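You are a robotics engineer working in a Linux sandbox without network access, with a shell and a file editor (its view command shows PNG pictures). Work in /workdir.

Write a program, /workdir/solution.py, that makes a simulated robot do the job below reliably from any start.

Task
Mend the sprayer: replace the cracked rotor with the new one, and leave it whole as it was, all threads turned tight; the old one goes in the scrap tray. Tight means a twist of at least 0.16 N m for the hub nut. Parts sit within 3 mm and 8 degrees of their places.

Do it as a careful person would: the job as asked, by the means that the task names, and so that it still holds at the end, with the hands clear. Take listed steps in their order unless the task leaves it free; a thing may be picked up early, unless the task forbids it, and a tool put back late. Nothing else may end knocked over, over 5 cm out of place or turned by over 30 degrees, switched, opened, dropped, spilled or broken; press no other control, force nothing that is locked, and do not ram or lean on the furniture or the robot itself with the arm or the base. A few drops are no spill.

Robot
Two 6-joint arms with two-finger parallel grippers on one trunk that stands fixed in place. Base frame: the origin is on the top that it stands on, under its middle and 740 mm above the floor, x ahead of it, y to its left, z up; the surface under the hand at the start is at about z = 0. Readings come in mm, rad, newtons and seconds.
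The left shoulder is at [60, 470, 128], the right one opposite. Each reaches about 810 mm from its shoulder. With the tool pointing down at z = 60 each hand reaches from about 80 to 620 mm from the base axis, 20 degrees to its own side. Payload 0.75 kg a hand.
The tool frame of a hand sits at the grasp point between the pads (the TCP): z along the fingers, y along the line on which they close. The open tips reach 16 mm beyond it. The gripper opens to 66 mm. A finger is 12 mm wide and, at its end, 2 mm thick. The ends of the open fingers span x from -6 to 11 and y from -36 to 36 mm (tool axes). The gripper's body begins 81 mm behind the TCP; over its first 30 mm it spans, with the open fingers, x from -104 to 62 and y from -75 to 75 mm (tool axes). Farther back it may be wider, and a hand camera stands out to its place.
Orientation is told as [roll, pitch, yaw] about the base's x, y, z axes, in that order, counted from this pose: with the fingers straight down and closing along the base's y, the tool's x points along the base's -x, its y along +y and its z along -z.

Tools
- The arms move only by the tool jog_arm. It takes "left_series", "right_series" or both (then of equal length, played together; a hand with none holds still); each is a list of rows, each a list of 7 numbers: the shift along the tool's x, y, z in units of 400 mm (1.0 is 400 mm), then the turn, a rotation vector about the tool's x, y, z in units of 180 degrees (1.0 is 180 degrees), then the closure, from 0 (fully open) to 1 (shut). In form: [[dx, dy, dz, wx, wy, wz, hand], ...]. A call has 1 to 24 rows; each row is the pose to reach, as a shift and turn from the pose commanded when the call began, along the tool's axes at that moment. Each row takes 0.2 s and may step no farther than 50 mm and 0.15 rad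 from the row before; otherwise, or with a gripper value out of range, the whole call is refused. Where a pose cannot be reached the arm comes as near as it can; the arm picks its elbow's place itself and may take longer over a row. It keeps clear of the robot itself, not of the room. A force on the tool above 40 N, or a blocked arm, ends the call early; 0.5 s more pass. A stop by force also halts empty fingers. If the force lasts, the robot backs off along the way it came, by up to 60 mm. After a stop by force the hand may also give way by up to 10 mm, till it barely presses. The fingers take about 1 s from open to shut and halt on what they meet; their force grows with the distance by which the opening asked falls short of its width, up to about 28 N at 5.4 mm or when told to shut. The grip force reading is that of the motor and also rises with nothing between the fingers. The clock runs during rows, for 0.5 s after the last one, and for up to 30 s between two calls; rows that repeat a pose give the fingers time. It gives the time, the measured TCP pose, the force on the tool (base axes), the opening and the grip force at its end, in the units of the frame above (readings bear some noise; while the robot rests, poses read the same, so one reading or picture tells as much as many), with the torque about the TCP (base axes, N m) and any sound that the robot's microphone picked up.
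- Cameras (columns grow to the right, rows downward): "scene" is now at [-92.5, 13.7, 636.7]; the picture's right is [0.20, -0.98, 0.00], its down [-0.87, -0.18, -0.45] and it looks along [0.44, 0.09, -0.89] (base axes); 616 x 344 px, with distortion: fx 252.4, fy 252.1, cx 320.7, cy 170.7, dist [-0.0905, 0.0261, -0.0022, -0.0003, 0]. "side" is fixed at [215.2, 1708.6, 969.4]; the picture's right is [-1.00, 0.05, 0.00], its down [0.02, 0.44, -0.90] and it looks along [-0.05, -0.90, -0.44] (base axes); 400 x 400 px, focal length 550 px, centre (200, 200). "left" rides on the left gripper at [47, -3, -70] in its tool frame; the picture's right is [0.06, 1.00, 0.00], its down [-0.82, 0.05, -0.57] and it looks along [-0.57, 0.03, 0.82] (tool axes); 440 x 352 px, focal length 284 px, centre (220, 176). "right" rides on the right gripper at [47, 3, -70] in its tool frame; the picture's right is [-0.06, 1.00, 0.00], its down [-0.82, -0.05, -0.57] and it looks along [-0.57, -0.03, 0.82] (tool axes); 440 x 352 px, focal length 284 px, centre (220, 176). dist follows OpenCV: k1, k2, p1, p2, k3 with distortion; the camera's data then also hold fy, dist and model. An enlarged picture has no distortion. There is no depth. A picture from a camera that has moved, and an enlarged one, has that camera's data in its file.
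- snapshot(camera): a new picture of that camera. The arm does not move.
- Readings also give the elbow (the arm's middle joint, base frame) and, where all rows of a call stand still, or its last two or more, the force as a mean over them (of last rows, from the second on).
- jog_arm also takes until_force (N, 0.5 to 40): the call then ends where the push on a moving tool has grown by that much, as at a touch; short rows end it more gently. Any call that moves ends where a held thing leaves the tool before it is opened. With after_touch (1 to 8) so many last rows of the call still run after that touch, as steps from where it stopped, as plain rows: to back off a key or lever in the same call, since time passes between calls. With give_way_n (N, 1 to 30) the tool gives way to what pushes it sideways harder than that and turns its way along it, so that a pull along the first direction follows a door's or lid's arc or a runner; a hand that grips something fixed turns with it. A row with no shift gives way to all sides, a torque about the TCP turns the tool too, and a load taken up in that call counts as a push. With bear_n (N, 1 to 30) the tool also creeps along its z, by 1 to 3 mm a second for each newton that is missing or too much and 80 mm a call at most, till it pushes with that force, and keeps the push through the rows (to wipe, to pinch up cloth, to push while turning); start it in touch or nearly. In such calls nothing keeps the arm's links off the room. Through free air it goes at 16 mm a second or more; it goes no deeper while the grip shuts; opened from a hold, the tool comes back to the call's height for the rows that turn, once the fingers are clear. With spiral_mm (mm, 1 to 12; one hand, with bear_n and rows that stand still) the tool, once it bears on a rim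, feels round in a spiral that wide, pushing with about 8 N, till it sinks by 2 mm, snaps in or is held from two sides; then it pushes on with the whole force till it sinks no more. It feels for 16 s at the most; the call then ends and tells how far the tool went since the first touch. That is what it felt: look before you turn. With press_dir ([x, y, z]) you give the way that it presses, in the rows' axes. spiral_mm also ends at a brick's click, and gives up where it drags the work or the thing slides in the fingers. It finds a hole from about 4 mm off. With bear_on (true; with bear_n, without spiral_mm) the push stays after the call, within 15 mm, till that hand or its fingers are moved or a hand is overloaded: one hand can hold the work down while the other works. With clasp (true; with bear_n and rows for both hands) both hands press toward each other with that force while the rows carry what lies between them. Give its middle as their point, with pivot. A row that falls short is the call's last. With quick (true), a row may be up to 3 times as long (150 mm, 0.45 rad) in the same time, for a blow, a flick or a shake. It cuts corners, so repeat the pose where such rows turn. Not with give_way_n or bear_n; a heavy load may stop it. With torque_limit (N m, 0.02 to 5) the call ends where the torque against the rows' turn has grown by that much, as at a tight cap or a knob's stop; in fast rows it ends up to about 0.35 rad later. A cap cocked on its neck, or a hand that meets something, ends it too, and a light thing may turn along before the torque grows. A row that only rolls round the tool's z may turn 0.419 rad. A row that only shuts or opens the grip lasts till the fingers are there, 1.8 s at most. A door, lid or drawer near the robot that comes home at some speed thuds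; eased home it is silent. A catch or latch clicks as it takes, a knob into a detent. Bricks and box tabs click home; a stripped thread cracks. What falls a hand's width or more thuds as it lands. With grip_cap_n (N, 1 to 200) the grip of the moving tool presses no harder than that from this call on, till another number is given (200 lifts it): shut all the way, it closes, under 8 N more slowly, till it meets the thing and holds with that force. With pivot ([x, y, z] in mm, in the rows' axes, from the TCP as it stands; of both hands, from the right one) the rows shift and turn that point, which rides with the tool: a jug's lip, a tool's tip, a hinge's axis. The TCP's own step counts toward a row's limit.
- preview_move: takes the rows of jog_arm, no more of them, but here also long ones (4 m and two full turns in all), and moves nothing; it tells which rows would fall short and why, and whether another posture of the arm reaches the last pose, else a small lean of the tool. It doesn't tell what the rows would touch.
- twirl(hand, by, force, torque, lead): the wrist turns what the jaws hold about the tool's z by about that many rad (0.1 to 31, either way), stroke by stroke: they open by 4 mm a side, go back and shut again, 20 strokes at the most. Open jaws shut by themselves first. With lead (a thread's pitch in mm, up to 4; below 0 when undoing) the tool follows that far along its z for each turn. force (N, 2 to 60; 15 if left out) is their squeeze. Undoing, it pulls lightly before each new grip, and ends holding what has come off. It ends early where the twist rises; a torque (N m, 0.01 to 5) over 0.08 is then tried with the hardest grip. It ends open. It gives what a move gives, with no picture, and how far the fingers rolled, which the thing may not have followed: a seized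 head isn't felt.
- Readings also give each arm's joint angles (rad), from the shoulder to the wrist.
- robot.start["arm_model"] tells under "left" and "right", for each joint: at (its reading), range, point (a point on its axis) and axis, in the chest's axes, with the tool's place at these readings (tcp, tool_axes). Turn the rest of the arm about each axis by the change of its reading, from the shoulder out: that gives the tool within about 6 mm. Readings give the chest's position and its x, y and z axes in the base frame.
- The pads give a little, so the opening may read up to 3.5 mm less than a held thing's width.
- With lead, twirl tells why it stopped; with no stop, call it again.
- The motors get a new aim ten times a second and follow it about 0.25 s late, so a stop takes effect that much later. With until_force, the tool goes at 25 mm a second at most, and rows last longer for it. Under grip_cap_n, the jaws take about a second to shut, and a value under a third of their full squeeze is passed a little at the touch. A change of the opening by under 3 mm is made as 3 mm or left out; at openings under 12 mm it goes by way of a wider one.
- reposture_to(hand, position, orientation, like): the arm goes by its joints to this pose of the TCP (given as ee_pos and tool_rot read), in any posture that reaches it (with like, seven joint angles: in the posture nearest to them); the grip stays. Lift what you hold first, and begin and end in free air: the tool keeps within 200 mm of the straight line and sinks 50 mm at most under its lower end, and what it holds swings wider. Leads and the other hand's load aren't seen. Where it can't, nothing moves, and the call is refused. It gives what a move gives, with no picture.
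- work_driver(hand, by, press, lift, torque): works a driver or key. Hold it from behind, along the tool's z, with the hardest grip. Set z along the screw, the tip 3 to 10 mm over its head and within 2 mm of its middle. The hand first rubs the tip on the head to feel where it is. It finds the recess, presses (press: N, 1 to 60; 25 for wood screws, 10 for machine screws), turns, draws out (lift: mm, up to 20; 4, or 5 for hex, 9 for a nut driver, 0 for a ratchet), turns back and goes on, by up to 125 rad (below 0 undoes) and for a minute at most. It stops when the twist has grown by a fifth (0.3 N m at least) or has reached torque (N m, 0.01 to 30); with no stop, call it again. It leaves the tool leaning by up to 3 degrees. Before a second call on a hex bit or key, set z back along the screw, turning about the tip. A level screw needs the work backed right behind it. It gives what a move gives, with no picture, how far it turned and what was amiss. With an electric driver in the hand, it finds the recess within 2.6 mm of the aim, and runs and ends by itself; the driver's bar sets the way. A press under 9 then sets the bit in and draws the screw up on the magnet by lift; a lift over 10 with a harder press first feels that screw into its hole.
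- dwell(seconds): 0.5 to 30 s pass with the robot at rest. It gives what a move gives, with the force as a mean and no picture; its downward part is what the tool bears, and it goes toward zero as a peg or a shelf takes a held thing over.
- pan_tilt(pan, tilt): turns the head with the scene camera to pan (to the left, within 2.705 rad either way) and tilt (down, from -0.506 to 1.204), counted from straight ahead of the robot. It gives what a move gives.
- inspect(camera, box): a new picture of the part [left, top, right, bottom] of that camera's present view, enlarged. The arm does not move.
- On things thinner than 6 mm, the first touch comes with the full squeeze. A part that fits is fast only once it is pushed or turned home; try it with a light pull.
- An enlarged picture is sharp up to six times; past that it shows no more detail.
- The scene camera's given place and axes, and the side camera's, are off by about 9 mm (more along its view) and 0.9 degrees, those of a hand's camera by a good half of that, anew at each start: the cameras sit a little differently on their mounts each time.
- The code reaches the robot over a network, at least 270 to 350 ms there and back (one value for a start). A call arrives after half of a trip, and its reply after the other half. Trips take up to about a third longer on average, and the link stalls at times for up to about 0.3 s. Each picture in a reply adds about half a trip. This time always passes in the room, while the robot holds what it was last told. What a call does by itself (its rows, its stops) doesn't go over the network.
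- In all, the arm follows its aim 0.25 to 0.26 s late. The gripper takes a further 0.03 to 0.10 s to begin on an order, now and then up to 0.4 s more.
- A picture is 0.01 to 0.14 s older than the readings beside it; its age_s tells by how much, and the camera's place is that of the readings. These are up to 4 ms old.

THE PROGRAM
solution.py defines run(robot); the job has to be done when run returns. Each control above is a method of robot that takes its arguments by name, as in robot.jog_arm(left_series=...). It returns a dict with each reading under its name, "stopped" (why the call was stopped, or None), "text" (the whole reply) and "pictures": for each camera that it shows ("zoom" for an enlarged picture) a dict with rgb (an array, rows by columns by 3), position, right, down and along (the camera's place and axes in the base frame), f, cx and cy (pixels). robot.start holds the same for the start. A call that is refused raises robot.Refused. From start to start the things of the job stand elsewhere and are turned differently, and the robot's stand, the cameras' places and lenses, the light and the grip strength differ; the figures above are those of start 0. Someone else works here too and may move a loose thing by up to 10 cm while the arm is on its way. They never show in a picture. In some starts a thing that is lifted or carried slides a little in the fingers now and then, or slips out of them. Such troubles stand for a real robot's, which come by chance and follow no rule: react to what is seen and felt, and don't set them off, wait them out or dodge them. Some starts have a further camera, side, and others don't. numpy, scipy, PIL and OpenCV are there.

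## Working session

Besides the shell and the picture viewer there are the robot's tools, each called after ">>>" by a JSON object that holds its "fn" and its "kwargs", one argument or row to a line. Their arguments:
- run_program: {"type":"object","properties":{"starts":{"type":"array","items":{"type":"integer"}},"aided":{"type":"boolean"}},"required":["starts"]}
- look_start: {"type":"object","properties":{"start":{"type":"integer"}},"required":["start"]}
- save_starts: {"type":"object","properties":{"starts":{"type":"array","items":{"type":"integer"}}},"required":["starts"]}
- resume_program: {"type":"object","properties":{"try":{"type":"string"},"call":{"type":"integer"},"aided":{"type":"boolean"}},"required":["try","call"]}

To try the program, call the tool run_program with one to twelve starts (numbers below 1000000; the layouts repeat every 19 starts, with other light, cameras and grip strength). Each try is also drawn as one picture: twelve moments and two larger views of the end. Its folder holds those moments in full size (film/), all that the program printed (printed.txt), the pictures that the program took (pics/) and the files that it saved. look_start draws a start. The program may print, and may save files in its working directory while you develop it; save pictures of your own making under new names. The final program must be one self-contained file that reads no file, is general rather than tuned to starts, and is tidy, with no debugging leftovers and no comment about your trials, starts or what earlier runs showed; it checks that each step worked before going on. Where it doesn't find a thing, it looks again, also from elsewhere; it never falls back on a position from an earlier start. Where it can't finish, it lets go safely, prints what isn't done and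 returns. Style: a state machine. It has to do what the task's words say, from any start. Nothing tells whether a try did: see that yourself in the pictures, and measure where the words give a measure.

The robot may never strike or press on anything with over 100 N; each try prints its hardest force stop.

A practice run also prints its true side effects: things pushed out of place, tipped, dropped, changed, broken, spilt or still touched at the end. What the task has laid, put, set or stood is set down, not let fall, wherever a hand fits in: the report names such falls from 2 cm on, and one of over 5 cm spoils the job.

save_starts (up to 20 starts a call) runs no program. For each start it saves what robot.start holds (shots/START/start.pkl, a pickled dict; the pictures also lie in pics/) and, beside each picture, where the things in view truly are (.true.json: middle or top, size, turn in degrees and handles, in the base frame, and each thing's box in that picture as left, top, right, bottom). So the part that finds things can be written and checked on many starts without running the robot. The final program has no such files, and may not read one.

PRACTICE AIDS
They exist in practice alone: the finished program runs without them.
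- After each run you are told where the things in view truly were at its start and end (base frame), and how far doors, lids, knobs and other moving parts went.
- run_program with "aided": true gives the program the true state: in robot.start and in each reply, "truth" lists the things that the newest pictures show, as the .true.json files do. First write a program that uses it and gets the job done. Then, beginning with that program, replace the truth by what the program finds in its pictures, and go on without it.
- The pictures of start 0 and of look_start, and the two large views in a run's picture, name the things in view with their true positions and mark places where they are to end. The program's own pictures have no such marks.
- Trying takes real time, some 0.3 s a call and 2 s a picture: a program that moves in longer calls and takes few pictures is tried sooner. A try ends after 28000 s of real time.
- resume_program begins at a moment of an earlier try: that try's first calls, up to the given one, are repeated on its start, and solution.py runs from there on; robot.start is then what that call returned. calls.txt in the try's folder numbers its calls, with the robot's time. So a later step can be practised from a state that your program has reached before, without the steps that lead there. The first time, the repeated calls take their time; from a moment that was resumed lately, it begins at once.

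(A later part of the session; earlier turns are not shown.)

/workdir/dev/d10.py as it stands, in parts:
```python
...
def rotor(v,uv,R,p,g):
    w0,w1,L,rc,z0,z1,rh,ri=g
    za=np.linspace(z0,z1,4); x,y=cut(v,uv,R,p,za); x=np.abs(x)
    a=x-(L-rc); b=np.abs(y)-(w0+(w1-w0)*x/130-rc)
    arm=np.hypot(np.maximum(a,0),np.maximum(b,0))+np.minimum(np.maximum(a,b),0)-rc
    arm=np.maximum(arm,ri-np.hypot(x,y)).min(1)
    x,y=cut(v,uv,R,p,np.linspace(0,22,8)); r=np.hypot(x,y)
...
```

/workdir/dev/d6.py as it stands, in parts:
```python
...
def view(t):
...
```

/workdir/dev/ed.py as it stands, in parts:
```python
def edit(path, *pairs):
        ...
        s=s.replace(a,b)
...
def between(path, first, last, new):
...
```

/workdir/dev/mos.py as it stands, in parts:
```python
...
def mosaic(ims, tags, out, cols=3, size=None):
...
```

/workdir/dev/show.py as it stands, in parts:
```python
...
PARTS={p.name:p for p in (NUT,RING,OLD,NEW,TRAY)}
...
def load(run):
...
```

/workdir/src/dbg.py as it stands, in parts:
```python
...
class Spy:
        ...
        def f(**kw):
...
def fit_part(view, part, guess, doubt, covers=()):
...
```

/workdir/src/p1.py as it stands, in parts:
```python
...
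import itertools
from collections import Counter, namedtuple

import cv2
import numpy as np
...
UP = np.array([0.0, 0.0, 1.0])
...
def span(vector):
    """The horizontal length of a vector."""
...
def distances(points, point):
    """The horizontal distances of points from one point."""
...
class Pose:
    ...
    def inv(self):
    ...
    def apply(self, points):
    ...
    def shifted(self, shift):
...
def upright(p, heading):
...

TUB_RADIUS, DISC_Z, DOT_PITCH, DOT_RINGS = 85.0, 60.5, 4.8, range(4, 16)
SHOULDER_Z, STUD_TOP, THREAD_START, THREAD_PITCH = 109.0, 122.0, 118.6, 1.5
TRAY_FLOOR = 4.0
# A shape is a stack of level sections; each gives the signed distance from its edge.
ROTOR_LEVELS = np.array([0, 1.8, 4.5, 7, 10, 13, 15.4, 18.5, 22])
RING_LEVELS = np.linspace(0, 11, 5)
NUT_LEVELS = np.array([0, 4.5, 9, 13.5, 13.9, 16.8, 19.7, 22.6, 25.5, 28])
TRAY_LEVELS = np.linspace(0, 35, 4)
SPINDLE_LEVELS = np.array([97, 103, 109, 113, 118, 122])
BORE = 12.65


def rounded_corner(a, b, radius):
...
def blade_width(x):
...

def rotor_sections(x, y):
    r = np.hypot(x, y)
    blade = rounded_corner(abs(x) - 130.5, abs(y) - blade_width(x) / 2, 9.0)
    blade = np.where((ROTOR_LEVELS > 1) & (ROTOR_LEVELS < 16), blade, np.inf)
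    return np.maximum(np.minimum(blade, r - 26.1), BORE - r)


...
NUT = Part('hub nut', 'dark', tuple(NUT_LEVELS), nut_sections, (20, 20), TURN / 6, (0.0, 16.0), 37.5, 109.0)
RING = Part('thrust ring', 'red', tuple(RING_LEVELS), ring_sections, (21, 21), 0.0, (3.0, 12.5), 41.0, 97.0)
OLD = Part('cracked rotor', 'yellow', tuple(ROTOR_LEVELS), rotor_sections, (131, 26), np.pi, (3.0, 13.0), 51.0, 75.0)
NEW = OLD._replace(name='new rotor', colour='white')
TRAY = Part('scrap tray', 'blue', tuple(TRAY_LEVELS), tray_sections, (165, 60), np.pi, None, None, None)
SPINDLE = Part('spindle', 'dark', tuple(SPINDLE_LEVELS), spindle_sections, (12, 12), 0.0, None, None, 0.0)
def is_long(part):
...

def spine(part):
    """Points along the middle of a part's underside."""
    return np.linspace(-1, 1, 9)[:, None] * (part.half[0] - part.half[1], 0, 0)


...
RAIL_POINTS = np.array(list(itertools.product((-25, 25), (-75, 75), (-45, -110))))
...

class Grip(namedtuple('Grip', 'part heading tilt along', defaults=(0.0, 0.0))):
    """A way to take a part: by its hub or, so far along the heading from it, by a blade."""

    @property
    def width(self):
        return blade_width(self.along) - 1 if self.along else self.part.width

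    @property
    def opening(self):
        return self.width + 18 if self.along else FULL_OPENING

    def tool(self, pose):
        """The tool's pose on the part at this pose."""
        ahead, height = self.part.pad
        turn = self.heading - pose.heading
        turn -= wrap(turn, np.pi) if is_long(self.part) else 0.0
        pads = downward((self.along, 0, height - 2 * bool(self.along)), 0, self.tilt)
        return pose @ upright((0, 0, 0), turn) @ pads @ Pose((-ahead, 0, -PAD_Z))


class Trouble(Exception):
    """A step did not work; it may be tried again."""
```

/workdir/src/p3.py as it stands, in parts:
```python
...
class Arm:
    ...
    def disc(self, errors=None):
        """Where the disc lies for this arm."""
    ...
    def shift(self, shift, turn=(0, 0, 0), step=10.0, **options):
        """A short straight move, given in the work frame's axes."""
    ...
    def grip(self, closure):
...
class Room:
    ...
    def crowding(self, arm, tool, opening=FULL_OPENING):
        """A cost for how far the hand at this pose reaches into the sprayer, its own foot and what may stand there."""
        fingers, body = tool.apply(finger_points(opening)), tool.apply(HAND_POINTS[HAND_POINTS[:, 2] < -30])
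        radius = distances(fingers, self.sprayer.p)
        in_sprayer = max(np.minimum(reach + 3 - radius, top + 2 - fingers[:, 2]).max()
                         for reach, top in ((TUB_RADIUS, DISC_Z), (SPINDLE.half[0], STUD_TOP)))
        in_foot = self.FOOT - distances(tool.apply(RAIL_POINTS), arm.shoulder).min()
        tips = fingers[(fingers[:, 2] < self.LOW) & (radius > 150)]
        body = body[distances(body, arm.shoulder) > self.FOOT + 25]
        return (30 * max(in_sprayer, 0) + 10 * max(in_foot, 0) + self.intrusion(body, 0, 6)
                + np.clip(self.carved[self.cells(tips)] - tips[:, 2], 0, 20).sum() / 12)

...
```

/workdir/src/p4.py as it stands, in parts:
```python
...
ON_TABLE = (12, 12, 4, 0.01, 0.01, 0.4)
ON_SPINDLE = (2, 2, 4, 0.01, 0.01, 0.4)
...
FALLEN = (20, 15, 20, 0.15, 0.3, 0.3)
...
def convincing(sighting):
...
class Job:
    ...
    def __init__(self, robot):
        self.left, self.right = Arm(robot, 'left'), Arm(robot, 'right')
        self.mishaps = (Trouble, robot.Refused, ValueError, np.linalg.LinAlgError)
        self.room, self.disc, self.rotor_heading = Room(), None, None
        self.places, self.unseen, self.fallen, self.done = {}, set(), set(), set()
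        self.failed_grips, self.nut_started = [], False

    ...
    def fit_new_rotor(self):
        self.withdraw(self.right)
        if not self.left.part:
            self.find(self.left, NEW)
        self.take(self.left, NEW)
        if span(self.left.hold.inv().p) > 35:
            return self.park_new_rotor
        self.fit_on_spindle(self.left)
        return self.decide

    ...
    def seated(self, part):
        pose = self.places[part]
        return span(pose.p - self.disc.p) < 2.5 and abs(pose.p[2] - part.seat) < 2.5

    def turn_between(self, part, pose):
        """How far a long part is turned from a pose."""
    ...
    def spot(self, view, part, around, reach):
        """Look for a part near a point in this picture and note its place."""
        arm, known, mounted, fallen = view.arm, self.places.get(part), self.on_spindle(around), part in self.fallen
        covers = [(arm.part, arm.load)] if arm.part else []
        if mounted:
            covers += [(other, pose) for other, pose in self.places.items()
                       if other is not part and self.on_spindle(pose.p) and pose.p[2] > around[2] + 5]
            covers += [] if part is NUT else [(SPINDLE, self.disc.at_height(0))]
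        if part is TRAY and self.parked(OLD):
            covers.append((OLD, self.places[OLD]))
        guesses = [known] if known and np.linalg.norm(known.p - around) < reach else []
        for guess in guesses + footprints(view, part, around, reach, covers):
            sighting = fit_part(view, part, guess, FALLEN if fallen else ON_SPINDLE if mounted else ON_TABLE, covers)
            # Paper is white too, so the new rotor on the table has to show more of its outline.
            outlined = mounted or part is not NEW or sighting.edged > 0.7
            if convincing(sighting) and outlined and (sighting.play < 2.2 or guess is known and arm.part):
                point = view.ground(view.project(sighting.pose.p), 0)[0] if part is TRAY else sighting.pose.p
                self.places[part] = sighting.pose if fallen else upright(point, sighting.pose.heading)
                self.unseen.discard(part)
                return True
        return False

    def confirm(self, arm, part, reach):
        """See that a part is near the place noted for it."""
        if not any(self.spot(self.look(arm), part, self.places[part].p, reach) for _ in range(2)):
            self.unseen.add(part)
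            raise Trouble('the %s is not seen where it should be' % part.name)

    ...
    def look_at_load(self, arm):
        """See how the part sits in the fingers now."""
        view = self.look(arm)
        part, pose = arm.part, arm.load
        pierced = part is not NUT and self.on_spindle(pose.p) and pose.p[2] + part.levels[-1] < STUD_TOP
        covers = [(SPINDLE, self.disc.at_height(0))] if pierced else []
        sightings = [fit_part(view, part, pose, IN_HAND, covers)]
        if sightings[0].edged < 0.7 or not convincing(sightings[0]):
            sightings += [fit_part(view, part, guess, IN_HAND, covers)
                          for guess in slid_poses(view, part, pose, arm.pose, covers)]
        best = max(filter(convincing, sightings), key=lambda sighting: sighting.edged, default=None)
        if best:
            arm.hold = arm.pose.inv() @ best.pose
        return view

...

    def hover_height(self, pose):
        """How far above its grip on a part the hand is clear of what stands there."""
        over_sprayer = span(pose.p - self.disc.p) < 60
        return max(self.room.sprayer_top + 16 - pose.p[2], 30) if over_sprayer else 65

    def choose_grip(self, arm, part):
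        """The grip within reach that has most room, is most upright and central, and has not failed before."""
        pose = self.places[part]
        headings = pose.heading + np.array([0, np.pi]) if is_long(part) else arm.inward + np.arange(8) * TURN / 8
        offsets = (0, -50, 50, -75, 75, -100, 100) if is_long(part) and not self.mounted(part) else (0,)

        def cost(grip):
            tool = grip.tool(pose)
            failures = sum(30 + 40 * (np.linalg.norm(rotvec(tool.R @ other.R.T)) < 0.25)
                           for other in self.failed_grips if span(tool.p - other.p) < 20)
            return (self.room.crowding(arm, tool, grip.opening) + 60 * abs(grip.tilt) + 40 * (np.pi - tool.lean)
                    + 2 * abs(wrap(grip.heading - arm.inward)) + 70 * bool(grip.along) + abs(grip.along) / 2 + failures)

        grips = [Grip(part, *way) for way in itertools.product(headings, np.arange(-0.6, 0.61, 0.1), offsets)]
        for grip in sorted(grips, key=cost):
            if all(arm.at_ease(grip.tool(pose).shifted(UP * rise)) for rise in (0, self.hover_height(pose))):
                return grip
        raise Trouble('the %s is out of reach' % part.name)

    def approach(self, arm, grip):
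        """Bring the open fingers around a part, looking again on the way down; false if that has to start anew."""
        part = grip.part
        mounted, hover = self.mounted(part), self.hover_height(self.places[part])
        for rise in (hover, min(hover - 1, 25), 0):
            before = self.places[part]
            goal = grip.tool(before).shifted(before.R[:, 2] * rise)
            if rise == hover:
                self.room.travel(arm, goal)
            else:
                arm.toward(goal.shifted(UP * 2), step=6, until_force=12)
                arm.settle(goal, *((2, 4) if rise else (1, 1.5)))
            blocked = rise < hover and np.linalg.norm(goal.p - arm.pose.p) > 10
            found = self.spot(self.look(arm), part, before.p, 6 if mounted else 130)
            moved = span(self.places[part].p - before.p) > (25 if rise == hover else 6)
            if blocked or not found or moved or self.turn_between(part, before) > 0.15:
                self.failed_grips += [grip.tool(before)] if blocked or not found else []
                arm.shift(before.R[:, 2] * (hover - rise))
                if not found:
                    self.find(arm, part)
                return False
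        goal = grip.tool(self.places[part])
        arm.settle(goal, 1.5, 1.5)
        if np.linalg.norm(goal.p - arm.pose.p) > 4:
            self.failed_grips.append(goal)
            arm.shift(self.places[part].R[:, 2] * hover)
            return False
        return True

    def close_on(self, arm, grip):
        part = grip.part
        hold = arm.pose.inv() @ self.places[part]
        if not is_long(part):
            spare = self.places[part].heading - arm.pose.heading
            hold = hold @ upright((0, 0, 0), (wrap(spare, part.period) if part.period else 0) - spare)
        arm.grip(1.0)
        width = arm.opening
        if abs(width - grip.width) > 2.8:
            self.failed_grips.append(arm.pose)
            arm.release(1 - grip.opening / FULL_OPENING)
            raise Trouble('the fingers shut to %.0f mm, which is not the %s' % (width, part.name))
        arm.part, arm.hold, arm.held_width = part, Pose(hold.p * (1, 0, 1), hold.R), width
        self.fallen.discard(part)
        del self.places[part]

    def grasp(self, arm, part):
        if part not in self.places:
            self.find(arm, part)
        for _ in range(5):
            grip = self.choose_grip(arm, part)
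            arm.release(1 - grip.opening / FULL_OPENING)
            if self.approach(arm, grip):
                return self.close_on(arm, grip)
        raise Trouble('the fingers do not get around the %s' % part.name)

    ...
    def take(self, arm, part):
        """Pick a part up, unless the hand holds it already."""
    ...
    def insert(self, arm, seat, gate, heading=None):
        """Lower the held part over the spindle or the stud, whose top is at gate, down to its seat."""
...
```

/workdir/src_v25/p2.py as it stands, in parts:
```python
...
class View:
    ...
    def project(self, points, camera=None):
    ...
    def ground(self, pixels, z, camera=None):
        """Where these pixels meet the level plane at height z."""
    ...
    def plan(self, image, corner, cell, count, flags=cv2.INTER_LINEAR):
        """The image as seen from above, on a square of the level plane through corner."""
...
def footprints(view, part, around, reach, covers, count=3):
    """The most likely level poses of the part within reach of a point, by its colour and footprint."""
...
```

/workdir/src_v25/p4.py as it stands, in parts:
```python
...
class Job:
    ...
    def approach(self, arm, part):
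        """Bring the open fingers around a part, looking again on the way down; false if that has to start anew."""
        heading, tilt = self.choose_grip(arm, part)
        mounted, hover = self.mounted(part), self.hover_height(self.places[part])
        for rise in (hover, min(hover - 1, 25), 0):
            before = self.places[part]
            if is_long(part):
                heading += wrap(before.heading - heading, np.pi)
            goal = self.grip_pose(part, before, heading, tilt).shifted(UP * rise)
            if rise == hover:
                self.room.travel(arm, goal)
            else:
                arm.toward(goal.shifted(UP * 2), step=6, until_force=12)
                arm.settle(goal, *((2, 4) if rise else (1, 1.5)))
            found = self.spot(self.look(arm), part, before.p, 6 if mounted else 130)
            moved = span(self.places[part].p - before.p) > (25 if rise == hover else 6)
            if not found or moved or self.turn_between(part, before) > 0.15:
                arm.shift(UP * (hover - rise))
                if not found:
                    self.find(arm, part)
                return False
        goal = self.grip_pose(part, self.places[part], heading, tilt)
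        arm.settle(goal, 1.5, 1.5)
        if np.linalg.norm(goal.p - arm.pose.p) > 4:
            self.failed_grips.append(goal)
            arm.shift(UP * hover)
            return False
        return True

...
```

```bash
cd /workdir; cat > dev/flipq.py <<'EOF'
import sys,glob
sys.path.insert(0,'/workdir/dev')
from show import *
from multiprocessing import Pool
def upside_down(part):
    levels = tuple(part.levels[-1] - level for level in part.levels[::-1])
    return part._replace(levels=levels, sections=lambda x, y: part.sections(x[..., ::-1], y[..., ::-1])[..., ::-1])
def job(run):
    L,V=load(run); out=[]
    for v in V:
        fs=[f for f in v.fits if tuple(f[5])==FALLEN]
        if not fs: continue
        part=PARTS[fs[0][0]]
        t=[x for x in (v.truth or []) if x['name']==part.name]
        res=[]
        for shape in (part,upside_down(part)):
            ss=[fit_part(v,shape,Pose(f[1],f[2]),FALLEN,[(PARTS.get(a,SPINDLE),Pose(p,R)) for a,p,R in f[6]]) for f in fs[:4] if f[0]==part.name]
            res.append(max(ss,key=lambda s:s.edged*(s.fill>.6)))
        out.append('%s v%d %s z%d tilt %s c%s | '%(run,v.id,part.name[:3],v.tool.p[2],t and t[0].get('tilt'),t and np.round(t[0]['centre']).astype(int))+' | '.join('e%.2f f%.2f s%.2f z%.0f l%.0f'%(s.edged,s.fill,s.spill,s.pose.p[2],np.degrees(s.pose.lean)) for s in res))
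    return out
if __name__=='__main__':
    with Pool(6) as p:
        for o in p.imap(job,sys.argv[1:]): print('\n'.join(o))
EOF
nproc; time python3 dev/flipq.py 027/101 027/103 027/104 027/107 027/109 027/112 > v/flipq.txt; wc -l v/flipq.txt; sed 's/027.//' v/flipq.txt | awk 'NR%2==0' | head -70
```

```text
2
297 v/flipq.txt
101 v43 cra z112 tilt 11 c[ 287 -166   30] | e0.49 f0.97 s0.21 z20 l1 | e0.83 f1.00 s0.10 z16 l12
101 v45 cra z100 tilt 11 c[ 285 -164   30] | e0.86 f0.99 s0.00 z21 l12 | e0.83 f0.99 s0.02 z17 l9
101 v47 cra z38 tilt 11 c[ 285 -164   30] | e0.87 f0.98 s0.00 z19 l11 | e0.71 f0.96 s0.02 z18 l10
101 v51 cra z98 tilt 180 c[ 229 -133   11] | e0.76 f0.99 s0.07 z4 l2 | e0.98 f1.00 s0.04 z1 l0
101 v53 cra z27 tilt 180 c[ 229 -133   11] | e0.69 f0.97 s0.08 z5 l2 | e0.97 f0.99 s0.06 z1 l0
101 v57 cra z85 tilt 180 c[ 113 -106   11] | e0.75 f0.99 s0.01 z6 l3 | e0.97 f1.00 s0.00 z1 l1
101 v59 cra z27 tilt 180 c[ 113 -106   11] | e0.66 f0.97 s0.07 z6 l3 | e0.91 f0.99 s0.04 z1 l0
101 v71 new z241 tilt 0 c[263 308  11] | e0.95 f0.97 s0.00 z3 l2 | e0.95 f0.96 s0.00 z-1 l2
101 v73 new z48 tilt 0 c[263 308  11] | e0.95 f0.94 s0.00 z1 l0 | e0.69 f0.93 s0.02 z-1 l2
101 v75 new z244 tilt 0 c[258 312  11] | e0.95 f0.97 s0.00 z3 l2 | e0.95 f0.96 s0.00 z-1 l2
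101 v77 new z91 tilt 0 c[258 312  11] | e0.98 f0.96 s0.00 z1 l0 | e0.94 f0.95 s0.00 z-0 l2
101 v79 new z21 tilt 0 c[258 312  11] | e0.92 f0.93 s0.00 z1 l0 | e0.57 f0.89 s0.01 z0 l1
103 v43 cra z101 tilt 180 c[ 414 -111   11] | e0.84 f0.99 s0.00 z-0 l3 | e0.97 f0.99 s0.00 z-0 l1
103 v45 cra z20 tilt 180 c[ 414 -111   11] | e0.44 f0.88 s0.22 z0 l4 | e0.85 f0.88 s0.00 z1 l1
103 v47 cra z104 tilt 180 c[ 414 -111   11] | e0.82 f1.00 s0.00 z2 l3 | e0.98 f1.00 s0.00 z0 l1
103 v49 cra z24 tilt 180 c[ 414 -111   11] | e0.58 f0.93 s0.01 z10 l30 | e0.98 f1.00 s0.00 z1 l1
103 v51 cra z45 tilt 180 c[ 415 -105   11] | e0.60 f0.90 s0.07 z2 l3 | e0.88 f0.91 s0.00 z-0 l1
103 v53 cra z246 tilt 180 c[ 415 -105   11] | e1.00 f1.00 s0.00 z3 l1 | e0.99 f1.00 s0.00 z-1 l1
103 v55 cra z44 tilt 180 c[ 415 -105   11] | e0.75 f0.87 s0.00 z7 l3 | e0.93 f0.89 s0.00 z2 l0
103 v58 cra z245 tilt 180 c[ 368 -122   11] | e0.99 f1.00 s0.01 z3 l2 | e0.97 f1.00 s0.01 z-1 l2
103 v61 cra z44 tilt 180 c[ 368 -122   11] | e0.59 f0.82 s0.05 z2 l4 | e0.89 f0.83 s0.00 z0 l1
103 v63 cra z241 tilt 180 c[ 367 -124   11] | e1.00 f1.00 s0.00 z2 l1 | e0.99 f1.00 s0.00 z-1 l1
103 v65 cra z47 tilt 180 c[ 367 -124   11] | e0.61 f0.99 s0.12 z2 l3 | e0.99 f1.00 s0.00 z1 l1
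103 v68 cra z239 tilt 0 c[229 -69  11] | e0.67 f0.86 s0.03 z-2 l1 | e0.55 f0.85 s0.04 z-4 l1
103 v71 cra z44 tilt 0 c[229 -69  11] | e0.90 f0.91 s0.00 z-0 l1 | e0.63 f0.88 s0.00 z-1 l1
103 v85 new z200 tilt 0 c[504 243  11] | e0.62 f0.83 s0.29 z6 l7 | e0.63 f0.83 s0.30 z2 l7
103 v87 new z172 tilt 0 c[504 243  11] | e0.68 f0.68 s0.23 z11 l16 | e0.65 f0.67 s0.23 z1 l16
103 v89 new z327 tilt 0 c[504 243  11] | e0.98 f0.98 s0.04 z-3 l1 | e0.84 f0.97 s0.08 z-10 l7
103 v91 new z44 tilt 0 c[504 243  11] | e0.93 f0.94 s0.05 z1 l0 | e0.55 f0.93 s0.13 z-3 l1
104 v42 cra z193 tilt 0 c[ 553 -100   11] | e0.55 f0.83 s0.10 z-3 l3 | e0.58 f0.75 s0.06 z-7 l16
104 v45 cra z142 tilt 0 c[ 553 -100   11] | e0.16 f0.42 s0.34 z58 l62 | e0.38 f0.72 s0.05 z50 l3
104 v47 cra z72 tilt 0 c[ 553 -100   11] | e0.51 f0.82 s0.12 z-34 l30 | e0.54 f0.82 s0.10 z-37 l29
104 v49 cra z148 tilt 0 c[ 553 -100   11] | e0.98 f1.00 s0.00 z-1 l2 | e0.44 f0.63 s0.22 z73 l27
104 v51 cra z43 tilt 0 c[ 553 -100   11] | e0.88 f0.94 s0.00 z-1 l0 | e0.62 f0.91 s0.00 z-1 l0
104 v54 cra z180 tilt 0 c[ 373 -119   11] | e0.30 f0.00 s0.00 z-3 l4 | e0.29 f0.00 s0.00 z-2 l2
104 v57 cra z67 tilt 0 c[ 373 -119   11] | e0.93 f0.95 s0.00 z-0 l1 | e0.70 f0.94 s0.06 z-3 l5
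104 v59 cra z19 tilt 0 c[ 373 -119   11] | e0.93 f0.93 s0.00 z0 l0 | e0.61 f0.89 s0.02 z-0 l1
104 v63 cra z84 tilt 0 c[ 419 -162   11] | e0.97 f0.99 s0.00 z-0 l0 | e0.89 f0.98 s0.00 z-1 l2
104 v65 cra z20 tilt 0 c[ 419 -162   11] | e0.86 f0.96 s0.02 z-1 l1 | e0.55 f0.91 s0.03 z-1 l1
104 v77 new z200 tilt 0 c[270 263  11] | e0.30 f0.79 s0.55 z-6 l5 | e0.31 f0.66 s0.28 z-17 l15
104 v79 new z326 tilt 0 c[270 263  11] | e0.99 f0.98 s0.00 z-1 l2 | e0.99 f0.98 s0.00 z-5 l3
104 v81 new z83 tilt 0 c[270 263  11] | e0.97 f0.98 s0.00 z1 l0 | e0.77 f0.97 s0.00 z1 l2
104 v83 new z21 tilt 0 c[270 263  11] | e0.92 f0.98 s0.00 z0 l1 | e0.58 f0.94 s0.02 z0 l0
107 v42 cra z185 tilt 75 c[245 -83  31] | e0.68 f0.95 s0.00 z-35 l4 | e0.63 f0.81 s0.00 z4 l4
107 v45 cra z34 tilt 75 c[245 -83  31] | e0.30 f0.81 s0.06 z6 l15 | e0.33 f0.82 s0.05 z1 l19
107 v47 cra z324 tilt 75 c[245 -83  31] | e0.73 f0.97 s0.13 z-17 l5 | e0.74 f0.97 s0.11 z-22 l4
107 v49 cra z236 tilt 75 c[245 -83  31] | e0.42 f0.81 s0.32 z-8 l5 | e0.43 f0.89 s0.23 z5 l16
107 v51 cra z71 tilt 75 c[245 -83  31] | e0.56 f0.91 s0.15 z-44 l12 | e0.58 f0.81 s0.11 z-16 l6
107 v53 cra z84 tilt 22 c[233 -84  20] | e0.93 f0.98 s0.10 z11 l19 | e0.87 f0.98 s0.10 z8 l25
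107 v55 cra z43 tilt 23 c[233 -78  21] | e0.90 f0.98 s0.14 z13 l25 | e0.41 f0.84 s0.21 z23 l29
107 v57 cra z55 tilt 23 c[233 -78  21] | e0.96 f0.99 s0.13 z11 l24 | e0.74 f0.97 s0.13 z10 l24
107 v59 cra z251 tilt 11 c[229 -69  24] | e0.96 f1.00 s0.09 z11 l14 | e0.88 f0.98 s0.10 z12 l9
107 v62 cra z58 tilt 11 c[229 -69  24] | e0.96 f0.99 s0.08 z13 l11 | e0.72 f0.98 s0.17 z9 l11
107 v64 cra z102 tilt 11 c[229 -69  24] | e0.95 f0.99 s0.09 z13 l12 | e0.92 f0.99 s0.11 z10 l10
107 v66 cra z28 tilt 11 c[229 -69  24] | e0.97 f0.97 s0.09 z12 l10 | e0.83 f0.97 s0.17 z9 l15
107 v70 cra z96 tilt 180 c[ 188 -113   11] | e0.78 f0.99 s0.01 z1 l2 | e0.98 f0.99 s0.00 z-1 l1
107 v72 cra z25 tilt 180 c[ 188 -113   11] | e0.63 f0.93 s0.00 z4 l2 | e0.83 f0.96 s0.00 z-1 l1
107 v75 cra z92 tilt 180 c[ 185 -105   11] | e0.72 f0.99 s0.01 z1 l2 | e0.94 f0.99 s0.00 z-1 l1
107 v77 cra z19 tilt 180 c[ 185 -105   11] | e0.56 f0.92 s0.10 z1 l5 | e0.86 f0.93 s0.00 z-1 l1
107 v81 cra z100 tilt 20 c[272 -39  19] | e0.67 f0.97 s0.21 z11 l3 | e0.66 f0.97 s0.23 z7 l13
107 v83 cra z31 tilt 20 c[272 -39  19] | e0.63 f0.95 s0.18 z9 l9 | e0.50 f0.66 s0.45 z10 l59
107 v95 new z238 tilt 90 c[187 223  26] | e0.34 f0.91 s0.54 z-10 l16 | e0.35 f0.90 s0.53 z-2 l12
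107 v97 new z200 tilt 90 c[187 223  26] | e0.56 f0.88 s0.01 z9 l8 | e0.56 f0.86 s0.01 z6 l7
107 v99 new z323 tilt 90 c[187 223  26] | e0.37 f0.85 s0.41 z10 l32 | e0.38 f0.84 s0.41 z13 l21
107 v101 new z325 tilt 90 c[187 223  26] | e0.62 f0.91 s0.06 z-31 l20 | e0.64 f0.91 s0.06 z-37 l20
107 v103 new z323 tilt 90 c[187 223  26] | e0.55 f0.88 s0.45 z-9 l5 | e0.54 f0.88 s0.45 z-8 l4
107 v105 new z323 tilt 90 c[187 223  26] | e0.42 f0.85 s0.54 z-8 l13 | e0.44 f0.85 s0.52 z-4 l17
107 v107 new z235 tilt 90 c[187 223  26] | e0.39 f0.91 s0.50 z-3 l15 | e0.38 f0.90 s0.50 z3 l15
107 v109 new z323 tilt 90 c[187 223  26] | e0.55 f0.78 s0.12 z144 l12 | e0.50 f0.77 s0.16 z146 l17
107 v111 new z324 tilt 90 c[187 223  26] | e0.37 f0.96 s0.63 z-6 l7 | e0.36 f0.96 s0.62 z-14 l6
real	4m48.236s
user	6m21.731s
sys	0m15.378s
```

```bash
cd /workdir; cp -r src src_v27; cat dev/ed.py; cat > /tmp/e1.py <<'EOF'
import sys; sys.path.insert(0,'/workdir/dev')
from ed import *
edit('/workdir/src/p1.py',
'''from collections import Counter, namedtuple
''','''from collections import Counter, namedtuple
from functools import partial
''',
'''ROTOR_LEVELS = np.array([0, 1.8, 4.5, 7, 10, 13, 15.4, 18.5, 22])
''','''BORE, HUB = 12.65, 26.1
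ROTOR_LEVELS = np.array([0, 1.8, 4.5, 7, 10, 13, 15.4, 18.5, 22])
EDGEWISE_LEVELS = HUB + np.array([-HUB, -23, -18, -12, -6, 0, 6, 12, 15, 18, 22, 25, HUB])
''',
'''SPINDLE_LEVELS = np.array([97, 103, 109, 113, 118, 122])
BORE = 12.65
''','''SPINDLE_LEVELS = np.array([97, 103, 109, 113, 118, 122])
''',
'''def rotor_sections(x, y):
    r = np.hypot(x, y)
    blade = rounded_corner(abs(x) - 130.5, abs(y) - blade_width(x) / 2, 9.0)
    blade = np.where((ROTOR_LEVELS > 1) & (ROTOR_LEVELS < 16), blade, np.inf)
    return np.maximum(np.minimum(blade, r - 26.1), BORE - r)
''','''def rotor_sections(x, y, levels=ROTOR_LEVELS):
    r = np.hypot(x, y)
    blade = rounded_corner(abs(x) - 130.5, abs(y) - blade_width(x) / 2, 9.0)
    blade = np.where((levels > 1) & (levels < 16), blade, np.inf)
    return np.maximum(np.minimum(blade, r - HUB), BORE - r)


def edgewise_rotor_sections(x, y, side):
    z = EDGEWISE_LEVELS - HUB
    hub = np.maximum(np.hypot(x, z) - HUB, abs(y) - 11.0)
    blade = np.maximum(rounded_corner(abs(x) - 130.5, abs(z) - blade_width(x) / 2, 9.0), abs(y - 2.4 * side) - 6.8)
    return np.minimum(hub, blade)
''',
'''def spine(part):
''','''def fallen_shapes(rotor):
    """A rotor as it may come to lie: upright, upside down or on either edge."""
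    flipped = rotor._replace(levels=tuple(22 - ROTOR_LEVELS[::-1]),
                             sections=partial(rotor_sections, levels=ROTOR_LEVELS[::-1]))
    edgewise = rotor._replace(levels=tuple(EDGEWISE_LEVELS), pad=(3.0, 36.0), width=21.0)
    return [rotor, flipped, *(edgewise._replace(sections=partial(edgewise_rotor_sections, side=s)) for s in (-1, 1))]


def spine(part):
''')
EOF
python3 /tmp/e1.py; grep -l . /dev/null; awk '$6>60 && $6<120 {print $1,$2,$3,$4,$6}' v/flipq.txt | tr '\n' ';' | cut -c1-900; grep -h "TRUE" runs/027_start1{02,05,06,08,10,11}/trace.txt | grep rotor | awk '{print $NF}' | sort | uniq -c | sort -rn | head -20
```

```text
def edit(path, *pairs):
    s=open('/workdir/src/'+path).read()
    for a,b in zip(pairs[::2],pairs[1::2]):
        assert s.count(a)==1,(s.count(a),a)
        s=s.replace(a,b)
    open('/workdir/src/'+path,'w').write(s)
def between(path, first, last, new):
    s=open('/workdir/src/'+path).read()
    assert s.count(first)==1,(s.count(first),first)
    i=s.index(first); j=s.index(last,i+1) if last else len(s)
    open('/workdir/src/'+path,'w').write(s[:i]+new+s[j:])
027/107 v41 cra z197 75;027/107 v42 cra z185 75;027/107 v44 cra z55 75;027/107 v45 cra z34 75;027/107 v46 cra z245 75;027/107 v47 cra z324 75;027/107 v48 cra z74 75;027/107 v49 cra z236 75;027/107 v50 cra z321 75;027/107 v51 cra z71 75;027/107 v94 new z242 90;027/107 v95 new z238 90;027/107 v96 new z200 90;027/107 v97 new z200 90;027/107 v98 new z180 90;027/107 v99 new z323 90;027/107 v100 new z324 90;027/107 v101 new z325 90;027/107 v102 new z326 90;027/107 v103 new z323 90;027/107 v104 new z323 90;027/107 v105 new z323 90;027/107 v106 new z244 90;027/107 v107 new z235 90;027/107 v108 new z325 90;027/107 v109 new z323 90;027/107 v110 new z325 90;027/107 v111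 new z324 90;027/107 v112 new z323 90;027/107 v113 new z325 90;027/107 v114 new z322 90;027/107 v115 new z326 90;027/107 v116 new z325 90;027/107 v117 new z324 90;027/107 v118 new z324 90;027/107 v119 new z324 90;027/107 v120 new z32
   1974 t90
    811 t2
    321 t0
     47 t18
     22 t180
     11 t174
      6 t8
      6 t15
      5 t169
      5 t165
      5 t158
      5 t155
      5 t1
      4 t83
      3 t178
      2 t99
      2 t173
      1 t179
      1 t170
      1 t17Traceback (most recent call last):
  File "/tmp/e1.py", line 3, in <module>
    edit('/workdir/src/p1.py',
    ~~~~^^^^^^^^^^^^^^^^^^^^^^
    '''from collections import Counter, namedtuple
    ^^^^^^^^^^^^^^^^^^^^^^^^^^^^^^^^^^^^^^^^^^^^^^
    ...<39 lines>...
    def spine(part):
    ^^^^^^^^^^^^^^^^
    ''')
    ^^^^
  File "/workdir/dev/ed.py", line 2, in edit
    s=open('/workdir/src/'+path).read()
      ~~~~^^^^^^^^^^^^^^^^^^^^^^
FileNotFoundError: [Errno 2] No such file or directory: '/workdir/src//workdir/src/p1.py'
```

```bash
cd /workdir; sed -i "s#'/workdir/src/p1.py'#'p1.py'#" /tmp/e1.py; python3 /tmp/e1.py; cat > dev/edgeq.py <<'EOF'
import sys,glob,time
sys.path.insert(0,'/workdir/dev')
from show import *
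from multiprocessing import Pool
def job(a):
    run,ids=a
    L,V=load(run); out=[]
    for v in V:
        if v.id not in ids: continue
        fs=[f for f in v.fits if tuple(f[5])==FALLEN]
        if not fs: continue
        part=PARTS[fs[0][0]]
        t=[x for x in (v.truth or []) if x['name']==part.name]
        if not t: continue
        c=np.array(t[0]['centre'],float)
        g=footprints(v,part,c*(1,1,0),70,[],1)
        if not g: out.append('%s v%d none'%(run,v.id)); continue
        t0=time.time()
        res=[fit_part(v,shape,g[0],FALLEN) for shape in fallen_shapes(part)]
        out.append('%s v%d %s z%d tilt %s c%s | '%(run,v.id,part.name[:3],v.tool.p[2],t and t[0].get('tilt'),t and np.round(t[0]['centre']).astype(int))+' | '.join('e%.2f f%.2f s%.2f z%.0f l%.0f'%(s.edged,s.fill,s.spill,s.pose.p[2],np.degrees(s.pose.lean)) for s in res)+' %.1fs'%(time.time()-t0))
    return out
if __name__=='__main__':
    jobs=[(a.split(':')[0],[int(i) for i in a.split(':')[1].split(',')]) for a in sys.argv[1:]]
    with Pool(2) as p:
        for o in p.imap(job,jobs): print('\n'.join(o))
EOF
export OMP_NUM_THREADS=1; time python3 dev/edgeq.py 027/107:41,42,44,45,46,47,48,51,53,59,70,94,95,96,97,98,99,101 027/103:43,45,53,58,68,85,89; grep -l "t90$" runs/027_*/trace.txt; grep -h "t8[0-9]$\|t9[1-9]$" runs/027_*/trace.txt | cut -c1-150
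```

```text
027/107 v41 cra z197 tilt 75 c[245 -83  31] | e0.41 f0.88 s0.16 z-16 l6 | e0.39 f0.88 s0.13 z-18 l2 | e0.46 f0.99 s0.36 z-3 l20 | e0.68 f0.96 s0.17 z19 l12 1.2s
027/107 v42 cra z185 tilt 75 c[245 -83  31] | e0.63 f0.82 s0.00 z4 l6 | e0.64 f0.81 s0.00 z2 l5 | e0.28 f0.81 s0.39 z2 l5 | e0.78 f0.87 s0.29 z6 l6 1.1s
027/107 v44 cra z55 tilt 75 c[245 -83  31] | e0.58 f0.98 s0.39 z-25 l10 | e0.62 f0.98 s0.39 z-28 l8 | e0.38 f0.96 s0.59 z-16 l13 | e0.68 f0.99 s0.60 z7 l9 1.8s
027/107 v45 cra z34 tilt 75 c[245 -83  31] | e0.26 f0.85 s0.29 z-4 l2 | e0.22 f0.84 s0.25 z-5 l2 | e0.07 f0.65 s0.44 z2 l3 | e0.14 f0.58 s0.32 z11 l65 1.8s
027/107 v46 cra z245 tilt 75 c[245 -83  31] | e0.36 f0.89 s0.14 z-22 l7 | e0.38 f0.90 s0.15 z-25 l4 | e0.59 f0.96 s0.18 z-20 l28 | e0.85 f0.99 s0.49 z-8 l6 1.5s
027/107 v47 cra z324 tilt 75 c[245 -83  31] | e0.72 f0.96 s0.14 z-4 l9 | e0.74 f0.97 s0.12 z-15 l5 | e0.77 f0.94 s0.12 z25 l22 | e0.80 f0.92 s0.57 z-13 l18 1.3s
027/107 v48 cra z74 tilt 75 c[245 -83  31] | e0.43 f0.88 s0.27 z-33 l14 | e0.45 f0.88 s0.26 z-38 l17 | e0.42 f0.82 s0.14 z10 l14 | e0.44 f0.84 s0.15 z3 l14 1.6s
027/107 v51 cra z71 tilt 75 c[245 -83  31] | e0.42 f0.69 s0.22 z-24 l10 | e0.42 f0.68 s0.22 z-23 l8 | e0.16 f0.55 s0.17 z4 l14 | e0.28 f0.57 s0.13 z19 l10 1.0s
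027/107 v53 cra z84 tilt 22 c[233 -84  20] | e0.93 f0.98 s0.10 z11 l19 | e0.87 f0.98 s0.10 z8 l25 | e0.46 f0.89 s0.62 z-15 l4 | e0.19 f0.65 s0.34 z51 l25 1.0s
027/107 v59 cra z251 tilt 11 c[229 -69  24] | e0.90 f0.99 s0.09 z14 l12 | e0.87 f0.98 s0.10 z12 l11 | e0.55 f0.78 s0.15 z64 l26 | e0.66 f0.84 s0.17 z48 l29 0.9s
027/107 v70 cra z96 tilt 180 c[ 188 -113   11] | e0.77 f0.99 s0.01 z1 l2 | e0.98 f0.99 s0.00 z-1 l1 | e0.26 f0.71 s0.35 z21 l21 | e0.43 f0.86 s0.11 z22 l27 1.0s
027/107 v94 new z242 tilt 90 c[187 223  26] | e0.30 f0.74 s0.16 z-26 l4 | e0.29 f0.73 s0.16 z-27 l6 | e0.65 f0.92 s0.12 z21 l6 | e0.74 f0.97 s0.08 z26 l9 0.9s
027/107 v95 new z238 tilt 90 c[187 223  26] | e0.24 f0.67 s0.15 z-8 l6 | e0.26 f0.67 s0.15 z-11 l4 | e0.76 f0.95 s0.05 z-0 l8 | e0.84 f0.98 s0.03 z-3 l9 0.9s
027/107 v96 new z200 tilt 90 c[187 223  26] | e0.38 f0.89 s0.19 z-66 l7 | e0.30 f0.85 s0.15 z-51 l6 | e0.71 f0.91 s0.07 z10 l11 | e0.66 f0.91 s0.08 z20 l7 1.0s
027/107 v97 new z200 tilt 90 c[187 223  26] | e0.30 f0.74 s0.15 z-33 l7 | e0.31 f0.74 s0.16 z-37 l7 | e0.59 f0.91 s0.21 z-5 l13 | e0.84 f1.00 s0.14 z-6 l29 1.0s
027/107 v98 new z180 tilt 90 c[187 223  26] | e0.78 f0.91 s0.03 z-1 l5 | e0.74 f0.91 s0.02 z-2 l4 | e0.40 f0.70 s0.31 z2 l10 | e0.82 f0.97 s0.05 z-4 l8 0.8s
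027/107 v99 new z323 tilt 90 c[187 223  26] | e0.27 f0.78 s0.11 z-29 l21 | e0.26 f0.78 s0.12 z-32 l19 | e0.72 f0.95 s0.12 z32 l3 | e0.71 f0.99 s0.12 z28 l8 1.2s
027/107 v101 new z325 tilt 90 c[187 223  26] | e0.63 f0.91 s0.06 z-30 l20 | e0.63 f0.91 s0.06 z-34 l20 | e0.78 f0.89 s0.00 z7 l11 | e0.86 f0.96 s0.35 z1 l18 1.1s
027/103 v43 cra z101 tilt 180 c[ 414 -111   11] | e0.67 f0.95 s0.02 z6 l8 | e0.97 f0.99 s0.00 z-0 l1 | e0.14 f0.76 s0.64 z13 l8 | e0.20 f0.61 s0.19 z56 l17 2.2s
027/103 v45 cra z20 tilt 180 c[ 414 -111   11] | e0.44 f0.86 s0.14 z3 l7 | e0.81 f0.88 s0.01 z0 l1 | e0.18 f0.80 s0.46 z8 l22 | e0.21 f0.84 s0.43 z2 l27 2.4s
027/103 v53 cra z246 tilt 180 c[ 415 -105   11] | e1.00 f1.00 s0.00 z3 l1 | e0.99 f1.00 s0.00 z-1 l1 | e0.35 f0.65 s0.26 z60 l27 | e0.39 f0.59 s0.29 z74 l29 1.6s
027/103 v58 cra z245 tilt 180 c[ 368 -122   11] | e0.99 f1.00 s0.01 z3 l2 | e0.97 f1.00 s0.01 z-1 l2 | e0.65 f0.87 s0.03 z36 l29 | e0.77 f0.93 s0.05 z25 l34 1.2s
027/103 v68 cra z239 tilt 0 c[229 -69  11] | e0.67 f0.86 s0.03 z-2 l1 | e0.54 f0.85 s0.03 z-3 l2 | e0.88 f0.84 s0.24 z-13 l12 | e0.68 f0.84 s0.25 z-13 l12 1.4s
027/103 v85 none
027/103 v89 new z327 tilt 0 c[504 243  11] | e0.98 f0.98 s0.04 z-3 l1 | e0.84 f0.97 s0.08 z-10 l8 | e0.79 f0.96 s0.24 z6 l18 | e0.96 f0.95 s0.47 z-4 l10 1.2s
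runs/027_start105/trace.txt
runs/027_start107/trace.txt
runs/027_start111/trace.txt
      fit v44 cracked rotor [ 47.6 -61.1  -8.1] h109 t(1.2 4.1) edged 0.43 fill 0.01 spill 0.39 play 1.9  TRUE [71.0, -39.0, 27.0] y-75.0 t99
      fit v44 cracked rotor [ 87.9 -54.  -21.3] h103 t(-4.7 -3.7) edged 0.65 fill 0.94 spill 0.13 play 0.7  TRUE [71.0, -39.0, 27.0] y-75.0 t99
      fit v63 cracked rotor [ 67.8 -56.   23.8] h85 t(9.3 -59.7) edged 0.18 fill 0.31 spill 0.42 play 0.9  TRUE [76.0, -34.0, 27.0] y-81.0 t83
      fit v63 cracked rotor [78.9 -8.4 -2.7] h96 t(-0.1 1.6) edged 0.46 fill 0.99 spill 0.52 play 1.4  TRUE [76.0, -34.0, 27.0] y-81.0 t83
      fit v63 cracked rotor [59.3 98.3  7.5] h87 t(-7.6 -5.0) edged 0.34 fill 0.60 spill 0.53 play 1.1  TRUE [76.0, -34.0, 27.0] y-81.0 t83
      fit v63 cracked rotor [76.3 62.6  1.5] h89 t(-3.8 0.9) edged 0.32 fill 0.94 spill 0.64 play 1.0  TRUE [76.0, -34.0, 27.0] y-81.0 t83
real	0m24.393s
user	0m33.798s
sys	0m1.690s
```

```bash
cd /workdir; python3 - <<'EOF'
import sys,pickle,glob,numpy as np
for d in sorted(glob.glob('runs/025_*'))[:5]:
    L=pickle.load(open(d+'/log.pkl','rb'))
    p,R=L['disc']; h=np.degrees(np.arctan2(-R[0,1],R[1,1]))
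    T={}
    for v in L['views'][:20]:
        for t in v['truth'] or []: T.setdefault(t['name'],t)
    print(d,p.round(1),round(h,1))
    for n,t in T.items():
        if d.endswith('101') or 'spray' in n or 'board' in n or 'filter' in n: print('   ',n,t.get('centre'),t.get('size'),t.get('yaw'))
EOF
```

```text
runs/025_start101 [305.3  49.3  60.5] -90.0
    new rotor [264.0, 307.0, 11.0] [260.0, 52.0, 22.0] -119.0
    thrust ring [298.0, 50.0, 103.0] [42.0, 42.0, 11.0] -90.0
    hub nut [298.0, 50.0, 123.0] [39.0, 39.0, 28.0] -90.0
    cracked rotor [298.0, 50.0, 86.0] [260.0, 52.0, 22.0] -90.0
    wash scrap tray None [324.0, 114.0] 8.0
    leaflet [520.0, 156.0, 133.0] [420.0, 193.0, 265.0] -81.0
    scrap tray [329.0, -302.0, 18.0] [330.0, 120.0, 35.0] 8.0
    long chime bar [8.0, -90.0, 3.0] [32.0, 170.0, 6.0] -95.0
    short chime bar [-52.0, 130.0, 3.0] [32.0, 150.0, 6.0] -79.0
runs/025_start102 [250.5  51.4  60.5] -90.1
runs/025_start103 [395.4  47.2  60.5] -90.3
runs/025_start104 [408.2  47.1  60.5] -89.9
runs/025_start105 [193.9   0.3  60.5] -90.0
```

```bash
cd /workdir; cat > dev/board.py <<'EOF'
import sys
sys.path.insert(0,'/workdir/dev')
from show import *
ims=[];ids=[]
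for run in sys.argv[1:]:
    L,V=load(run); disc=Pose(*L['disc'])
    vs=[v for v in V if 'learn_arm' in v.where and v.K[0,0]<300 and v.tool.p[2]>200]
    for v in (vs[0],vs[-1]) :
        pass
    for v in [[w for w in vs if w.side==s][0] for s in ('left','right')]:
        # the camera was recalibrated later
        corner=np.array([disc.p[0]-180,disc.p[1]-180,14])
        im=v.plan(v.rgb,corner,1.0,360).astype(np.uint8)[:,:,::-1].copy()
        box=disc.apply([(a*100,b*110,0) for a,b in ((1,1),(1,-1),(-1,-1),(-1,1))])[:,:2]-corner[:2]
        cv2.polylines(im,[box.astype(np.int32)],True,(255,0,255),1)
        ims.append(im); ids.append('%s %s h%.0f'%(run,v.side,np.degrees(disc.heading)))
mosaic(ims,ids,'/workdir/v/a.png',cols=4,size=(300,300))
EOF
python3 dev/board.py 025/101 025/103 025/105 025/110
```

```text
(no output)
```

View /workdir/v/a.png

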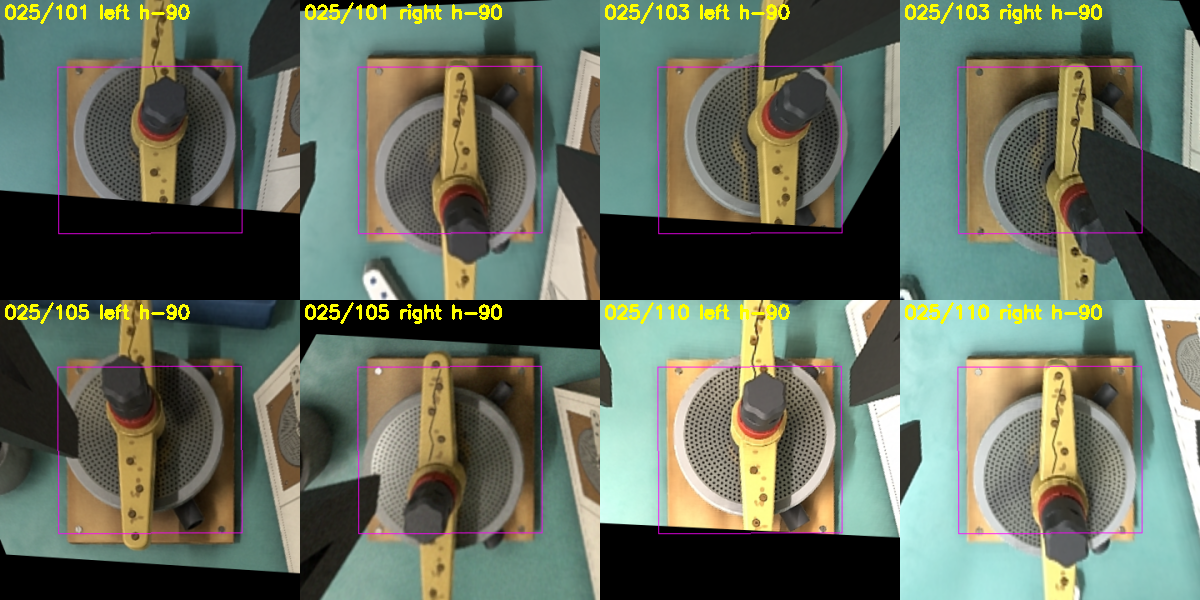

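```bash
cd /workdir; cat > /tmp/e2.py <<'EOF'
import sys; sys.path.insert(0,'/workdir/dev')
from ed import *
edit('p1.py',
'''TUB_RADIUS, DISC_Z, DOT_PITCH, DOT_RINGS = 85.0, 60.5, 4.8, range(4, 16)
''','''BOARD_HALF, BOARD_TOP = (110.0, 100.0), 14.0
TUB_RADIUS, DISC_Z, DOT_PITCH, DOT_RINGS = 85.0, 60.5, 4.8, range(4, 16)
''')
between('p3.py','''        radius = distances(fingers, self.sprayer.p)
''','''        body = body[distances''','''        radius = distances(fingers, self.sprayer.p)
        off_board = (abs(self.sprayer.inv().apply(fingers)[:, :2]) - BOARD_HALF).max(1)
        solids = ((off_board, BOARD_TOP), (radius - TUB_RADIUS, DISC_Z), (radius - SPINDLE.half[0], STUD_TOP))
        in_sprayer = max(np.minimum(3 - gap, top + 2 - fingers[:, 2]).max() for gap, top in solids)
        in_foot = self.FOOT - distances(tool.apply(RAIL_POINTS), arm.shoulder).min()
        tips = fingers[(fingers[:, 2] < self.LOW) & (off_board > 25)]
''')
edit('p4.py',
'''        self.places, self.unseen, self.fallen, self.done = {}, set(), set(), set()
''','''        self.places, self.shapes = {}, {part: part for part in (NUT, RING, OLD, NEW, TRAY)}
        self.unseen, self.fallen, self.done = set(), set(), set()
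''',
'''        self.take(self.left, NEW)
        if span''','''        self.take(self.left, NEW)
        if self.shapes[NEW] is not NEW:
            raise Trouble('the new rotor has fallen over')
        if span''',
'''        covers = [(arm.part, arm.load)] if arm.part else []
''','''        covers = [(self.shapes[arm.part], arm.load)] if arm.part else []
''',
'''            covers.append((OLD, self.places[OLD]))
''','''            covers.append((self.shapes[OLD], self.places[OLD]))
''')
between('p4.py','''        for guess in guesses + footprints(view, part, around, reach, covers):
''','''    def confirm(''','''        shapes = fallen_shapes(part) if fallen else [self.shapes[part]]
        doubt = FALLEN if fallen else ON_SPINDLE if mounted else ON_TABLE
        # The board is yellowish and paper is white, so a stray rotor has to show more of its outline.
        outline = 0.7 if fallen or (part is NEW and not mounted) else 0.0
        for guess in guesses + footprints(view, part, around, reach, covers):
            shape, sighting = max(((shape, fit_part(view, shape, guess, doubt, covers)) for shape in shapes),
                                  key=lambda fit: fit[1].edged - fit[1].spill)
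            if convincing(sighting) and sighting.edged > outline and (sighting.play < 2.2 or guess is known and arm.part):
                pose = sighting.pose
                if part is TRAY or (fallen and pose.p[2] < 0):
                    pose = Pose(view.ground(view.project(pose.p), 0)[0], pose.R)
                self.places[part], self.shapes[part] = pose if fallen else upright(pose.p, pose.heading), shape
                self.unseen.discard(part)
                return True
        return False

''')
edit('p4.py',
'''        part, pose = arm.part, arm.load
        pierced''','''        part, pose = self.shapes[arm.part], arm.load
        pierced''',
'''    def hover_height(self, pose):
        """How far above its grip on a part the hand is clear of what stands there."""
        over_sprayer = span(pose.p - self.disc.p) < 60
        return max(self.room.sprayer_top + 16 - pose.p[2], 30) if over_sprayer else 65
''','''    def hover_height(self, part):
        """How far above its grip on a part the hand is clear of what stands there."""
        point = self.places[part].p
        if span(point - self.disc.p) < 60:
            return max(self.room.sprayer_top + 16 - point[2], 30)
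        return 100 if part in self.fallen else 65
''',
'''        pose = self.places[part]
        headings = pose.heading''','''        pose, shape = self.places[part], self.shapes[part]
        headings = pose.heading''',
'''        offsets = (0, -50, 50, -75, 75, -100, 100) if is_long(part) and not self.mounted(part) else (0,)
''','''        flat_blades = is_long(part) and shape.width == part.width and not self.mounted(part)
        offsets = (0, -50, 50, -75, 75, -100, 100) if flat_blades else (0,)
''',
'''[Grip(part, *way) for''','''[Grip(shape, *way) for''',
'''(0, self.hover_height(pose))''','''(0, self.hover_height(part))''',
'''    def approach(self, arm, grip):
        """Bring the open fingers around a part, looking again on the way down; false if that has to start anew."""
        part = grip.part
        mounted, hover = self.mounted(part), self.hover_height(self.places[part])
''','''    def approach(self, arm, part, grip):
        """Bring the open fingers around a part, looking again on the way down; false if that has to start anew."""
        mounted, hover = self.mounted(part), self.hover_height(part)
''',
'''            goal = grip.tool(before).shifted(before.R[:, 2] * rise)
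''','''            way = UP if rise == hover else before.R[:, 2]
            goal = grip.tool(before).shifted(way * rise)
''',
'''            if blocked or not found or moved or self.turn_between(part, before) > 0.15:
''','''            turned = self.turn_between(part, before) > 0.15 or self.shapes[part].width != grip.shape.width
            if blocked or not found or moved or turned:
''',
'''                arm.shift(before.R[:, 2] * (hover - rise))
''','''                arm.shift(UP * (hover - rise))
''',
'''            arm.shift(self.places[part].R[:, 2] * hover)
''','''            arm.shift(UP * hover)
''',
'''    def close_on(self, arm, grip):
        part = grip.part
''','''    def close_on(self, arm, part, grip):
''',
'''            if self.approach(arm, grip):
                return self.close_on(arm, grip)
''','''            if self.approach(arm, part, grip):
                return self.close_on(arm, part, grip)
''',
'''        self.close_on(arm, grip)
        return place''','''        self.close_on(arm, NUT, grip)
        return place''')
edit('p1.py',
"namedtuple('Grip', 'part heading","namedtuple('Grip', 'shape heading",
"else self.part.width","else self.shape.width",
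"ahead, height = self.part.pad","ahead, height = self.shape.pad",
"if is_long(self.part) else 0.0\n        pads","if is_long(self.shape) else 0.0\n        pads")
EOF
python3 /tmp/e2.py; grep -n "grip.part\|hover_height" src/p4.py
```

```text
428:    def hover_height(self, part):
451:            if all(arm.at_ease(grip.tool(pose).shifted(UP * rise)) for rise in (0, self.hover_height(part))):
457:        mounted, hover = self.mounted(part), self.hover_height(part)
```

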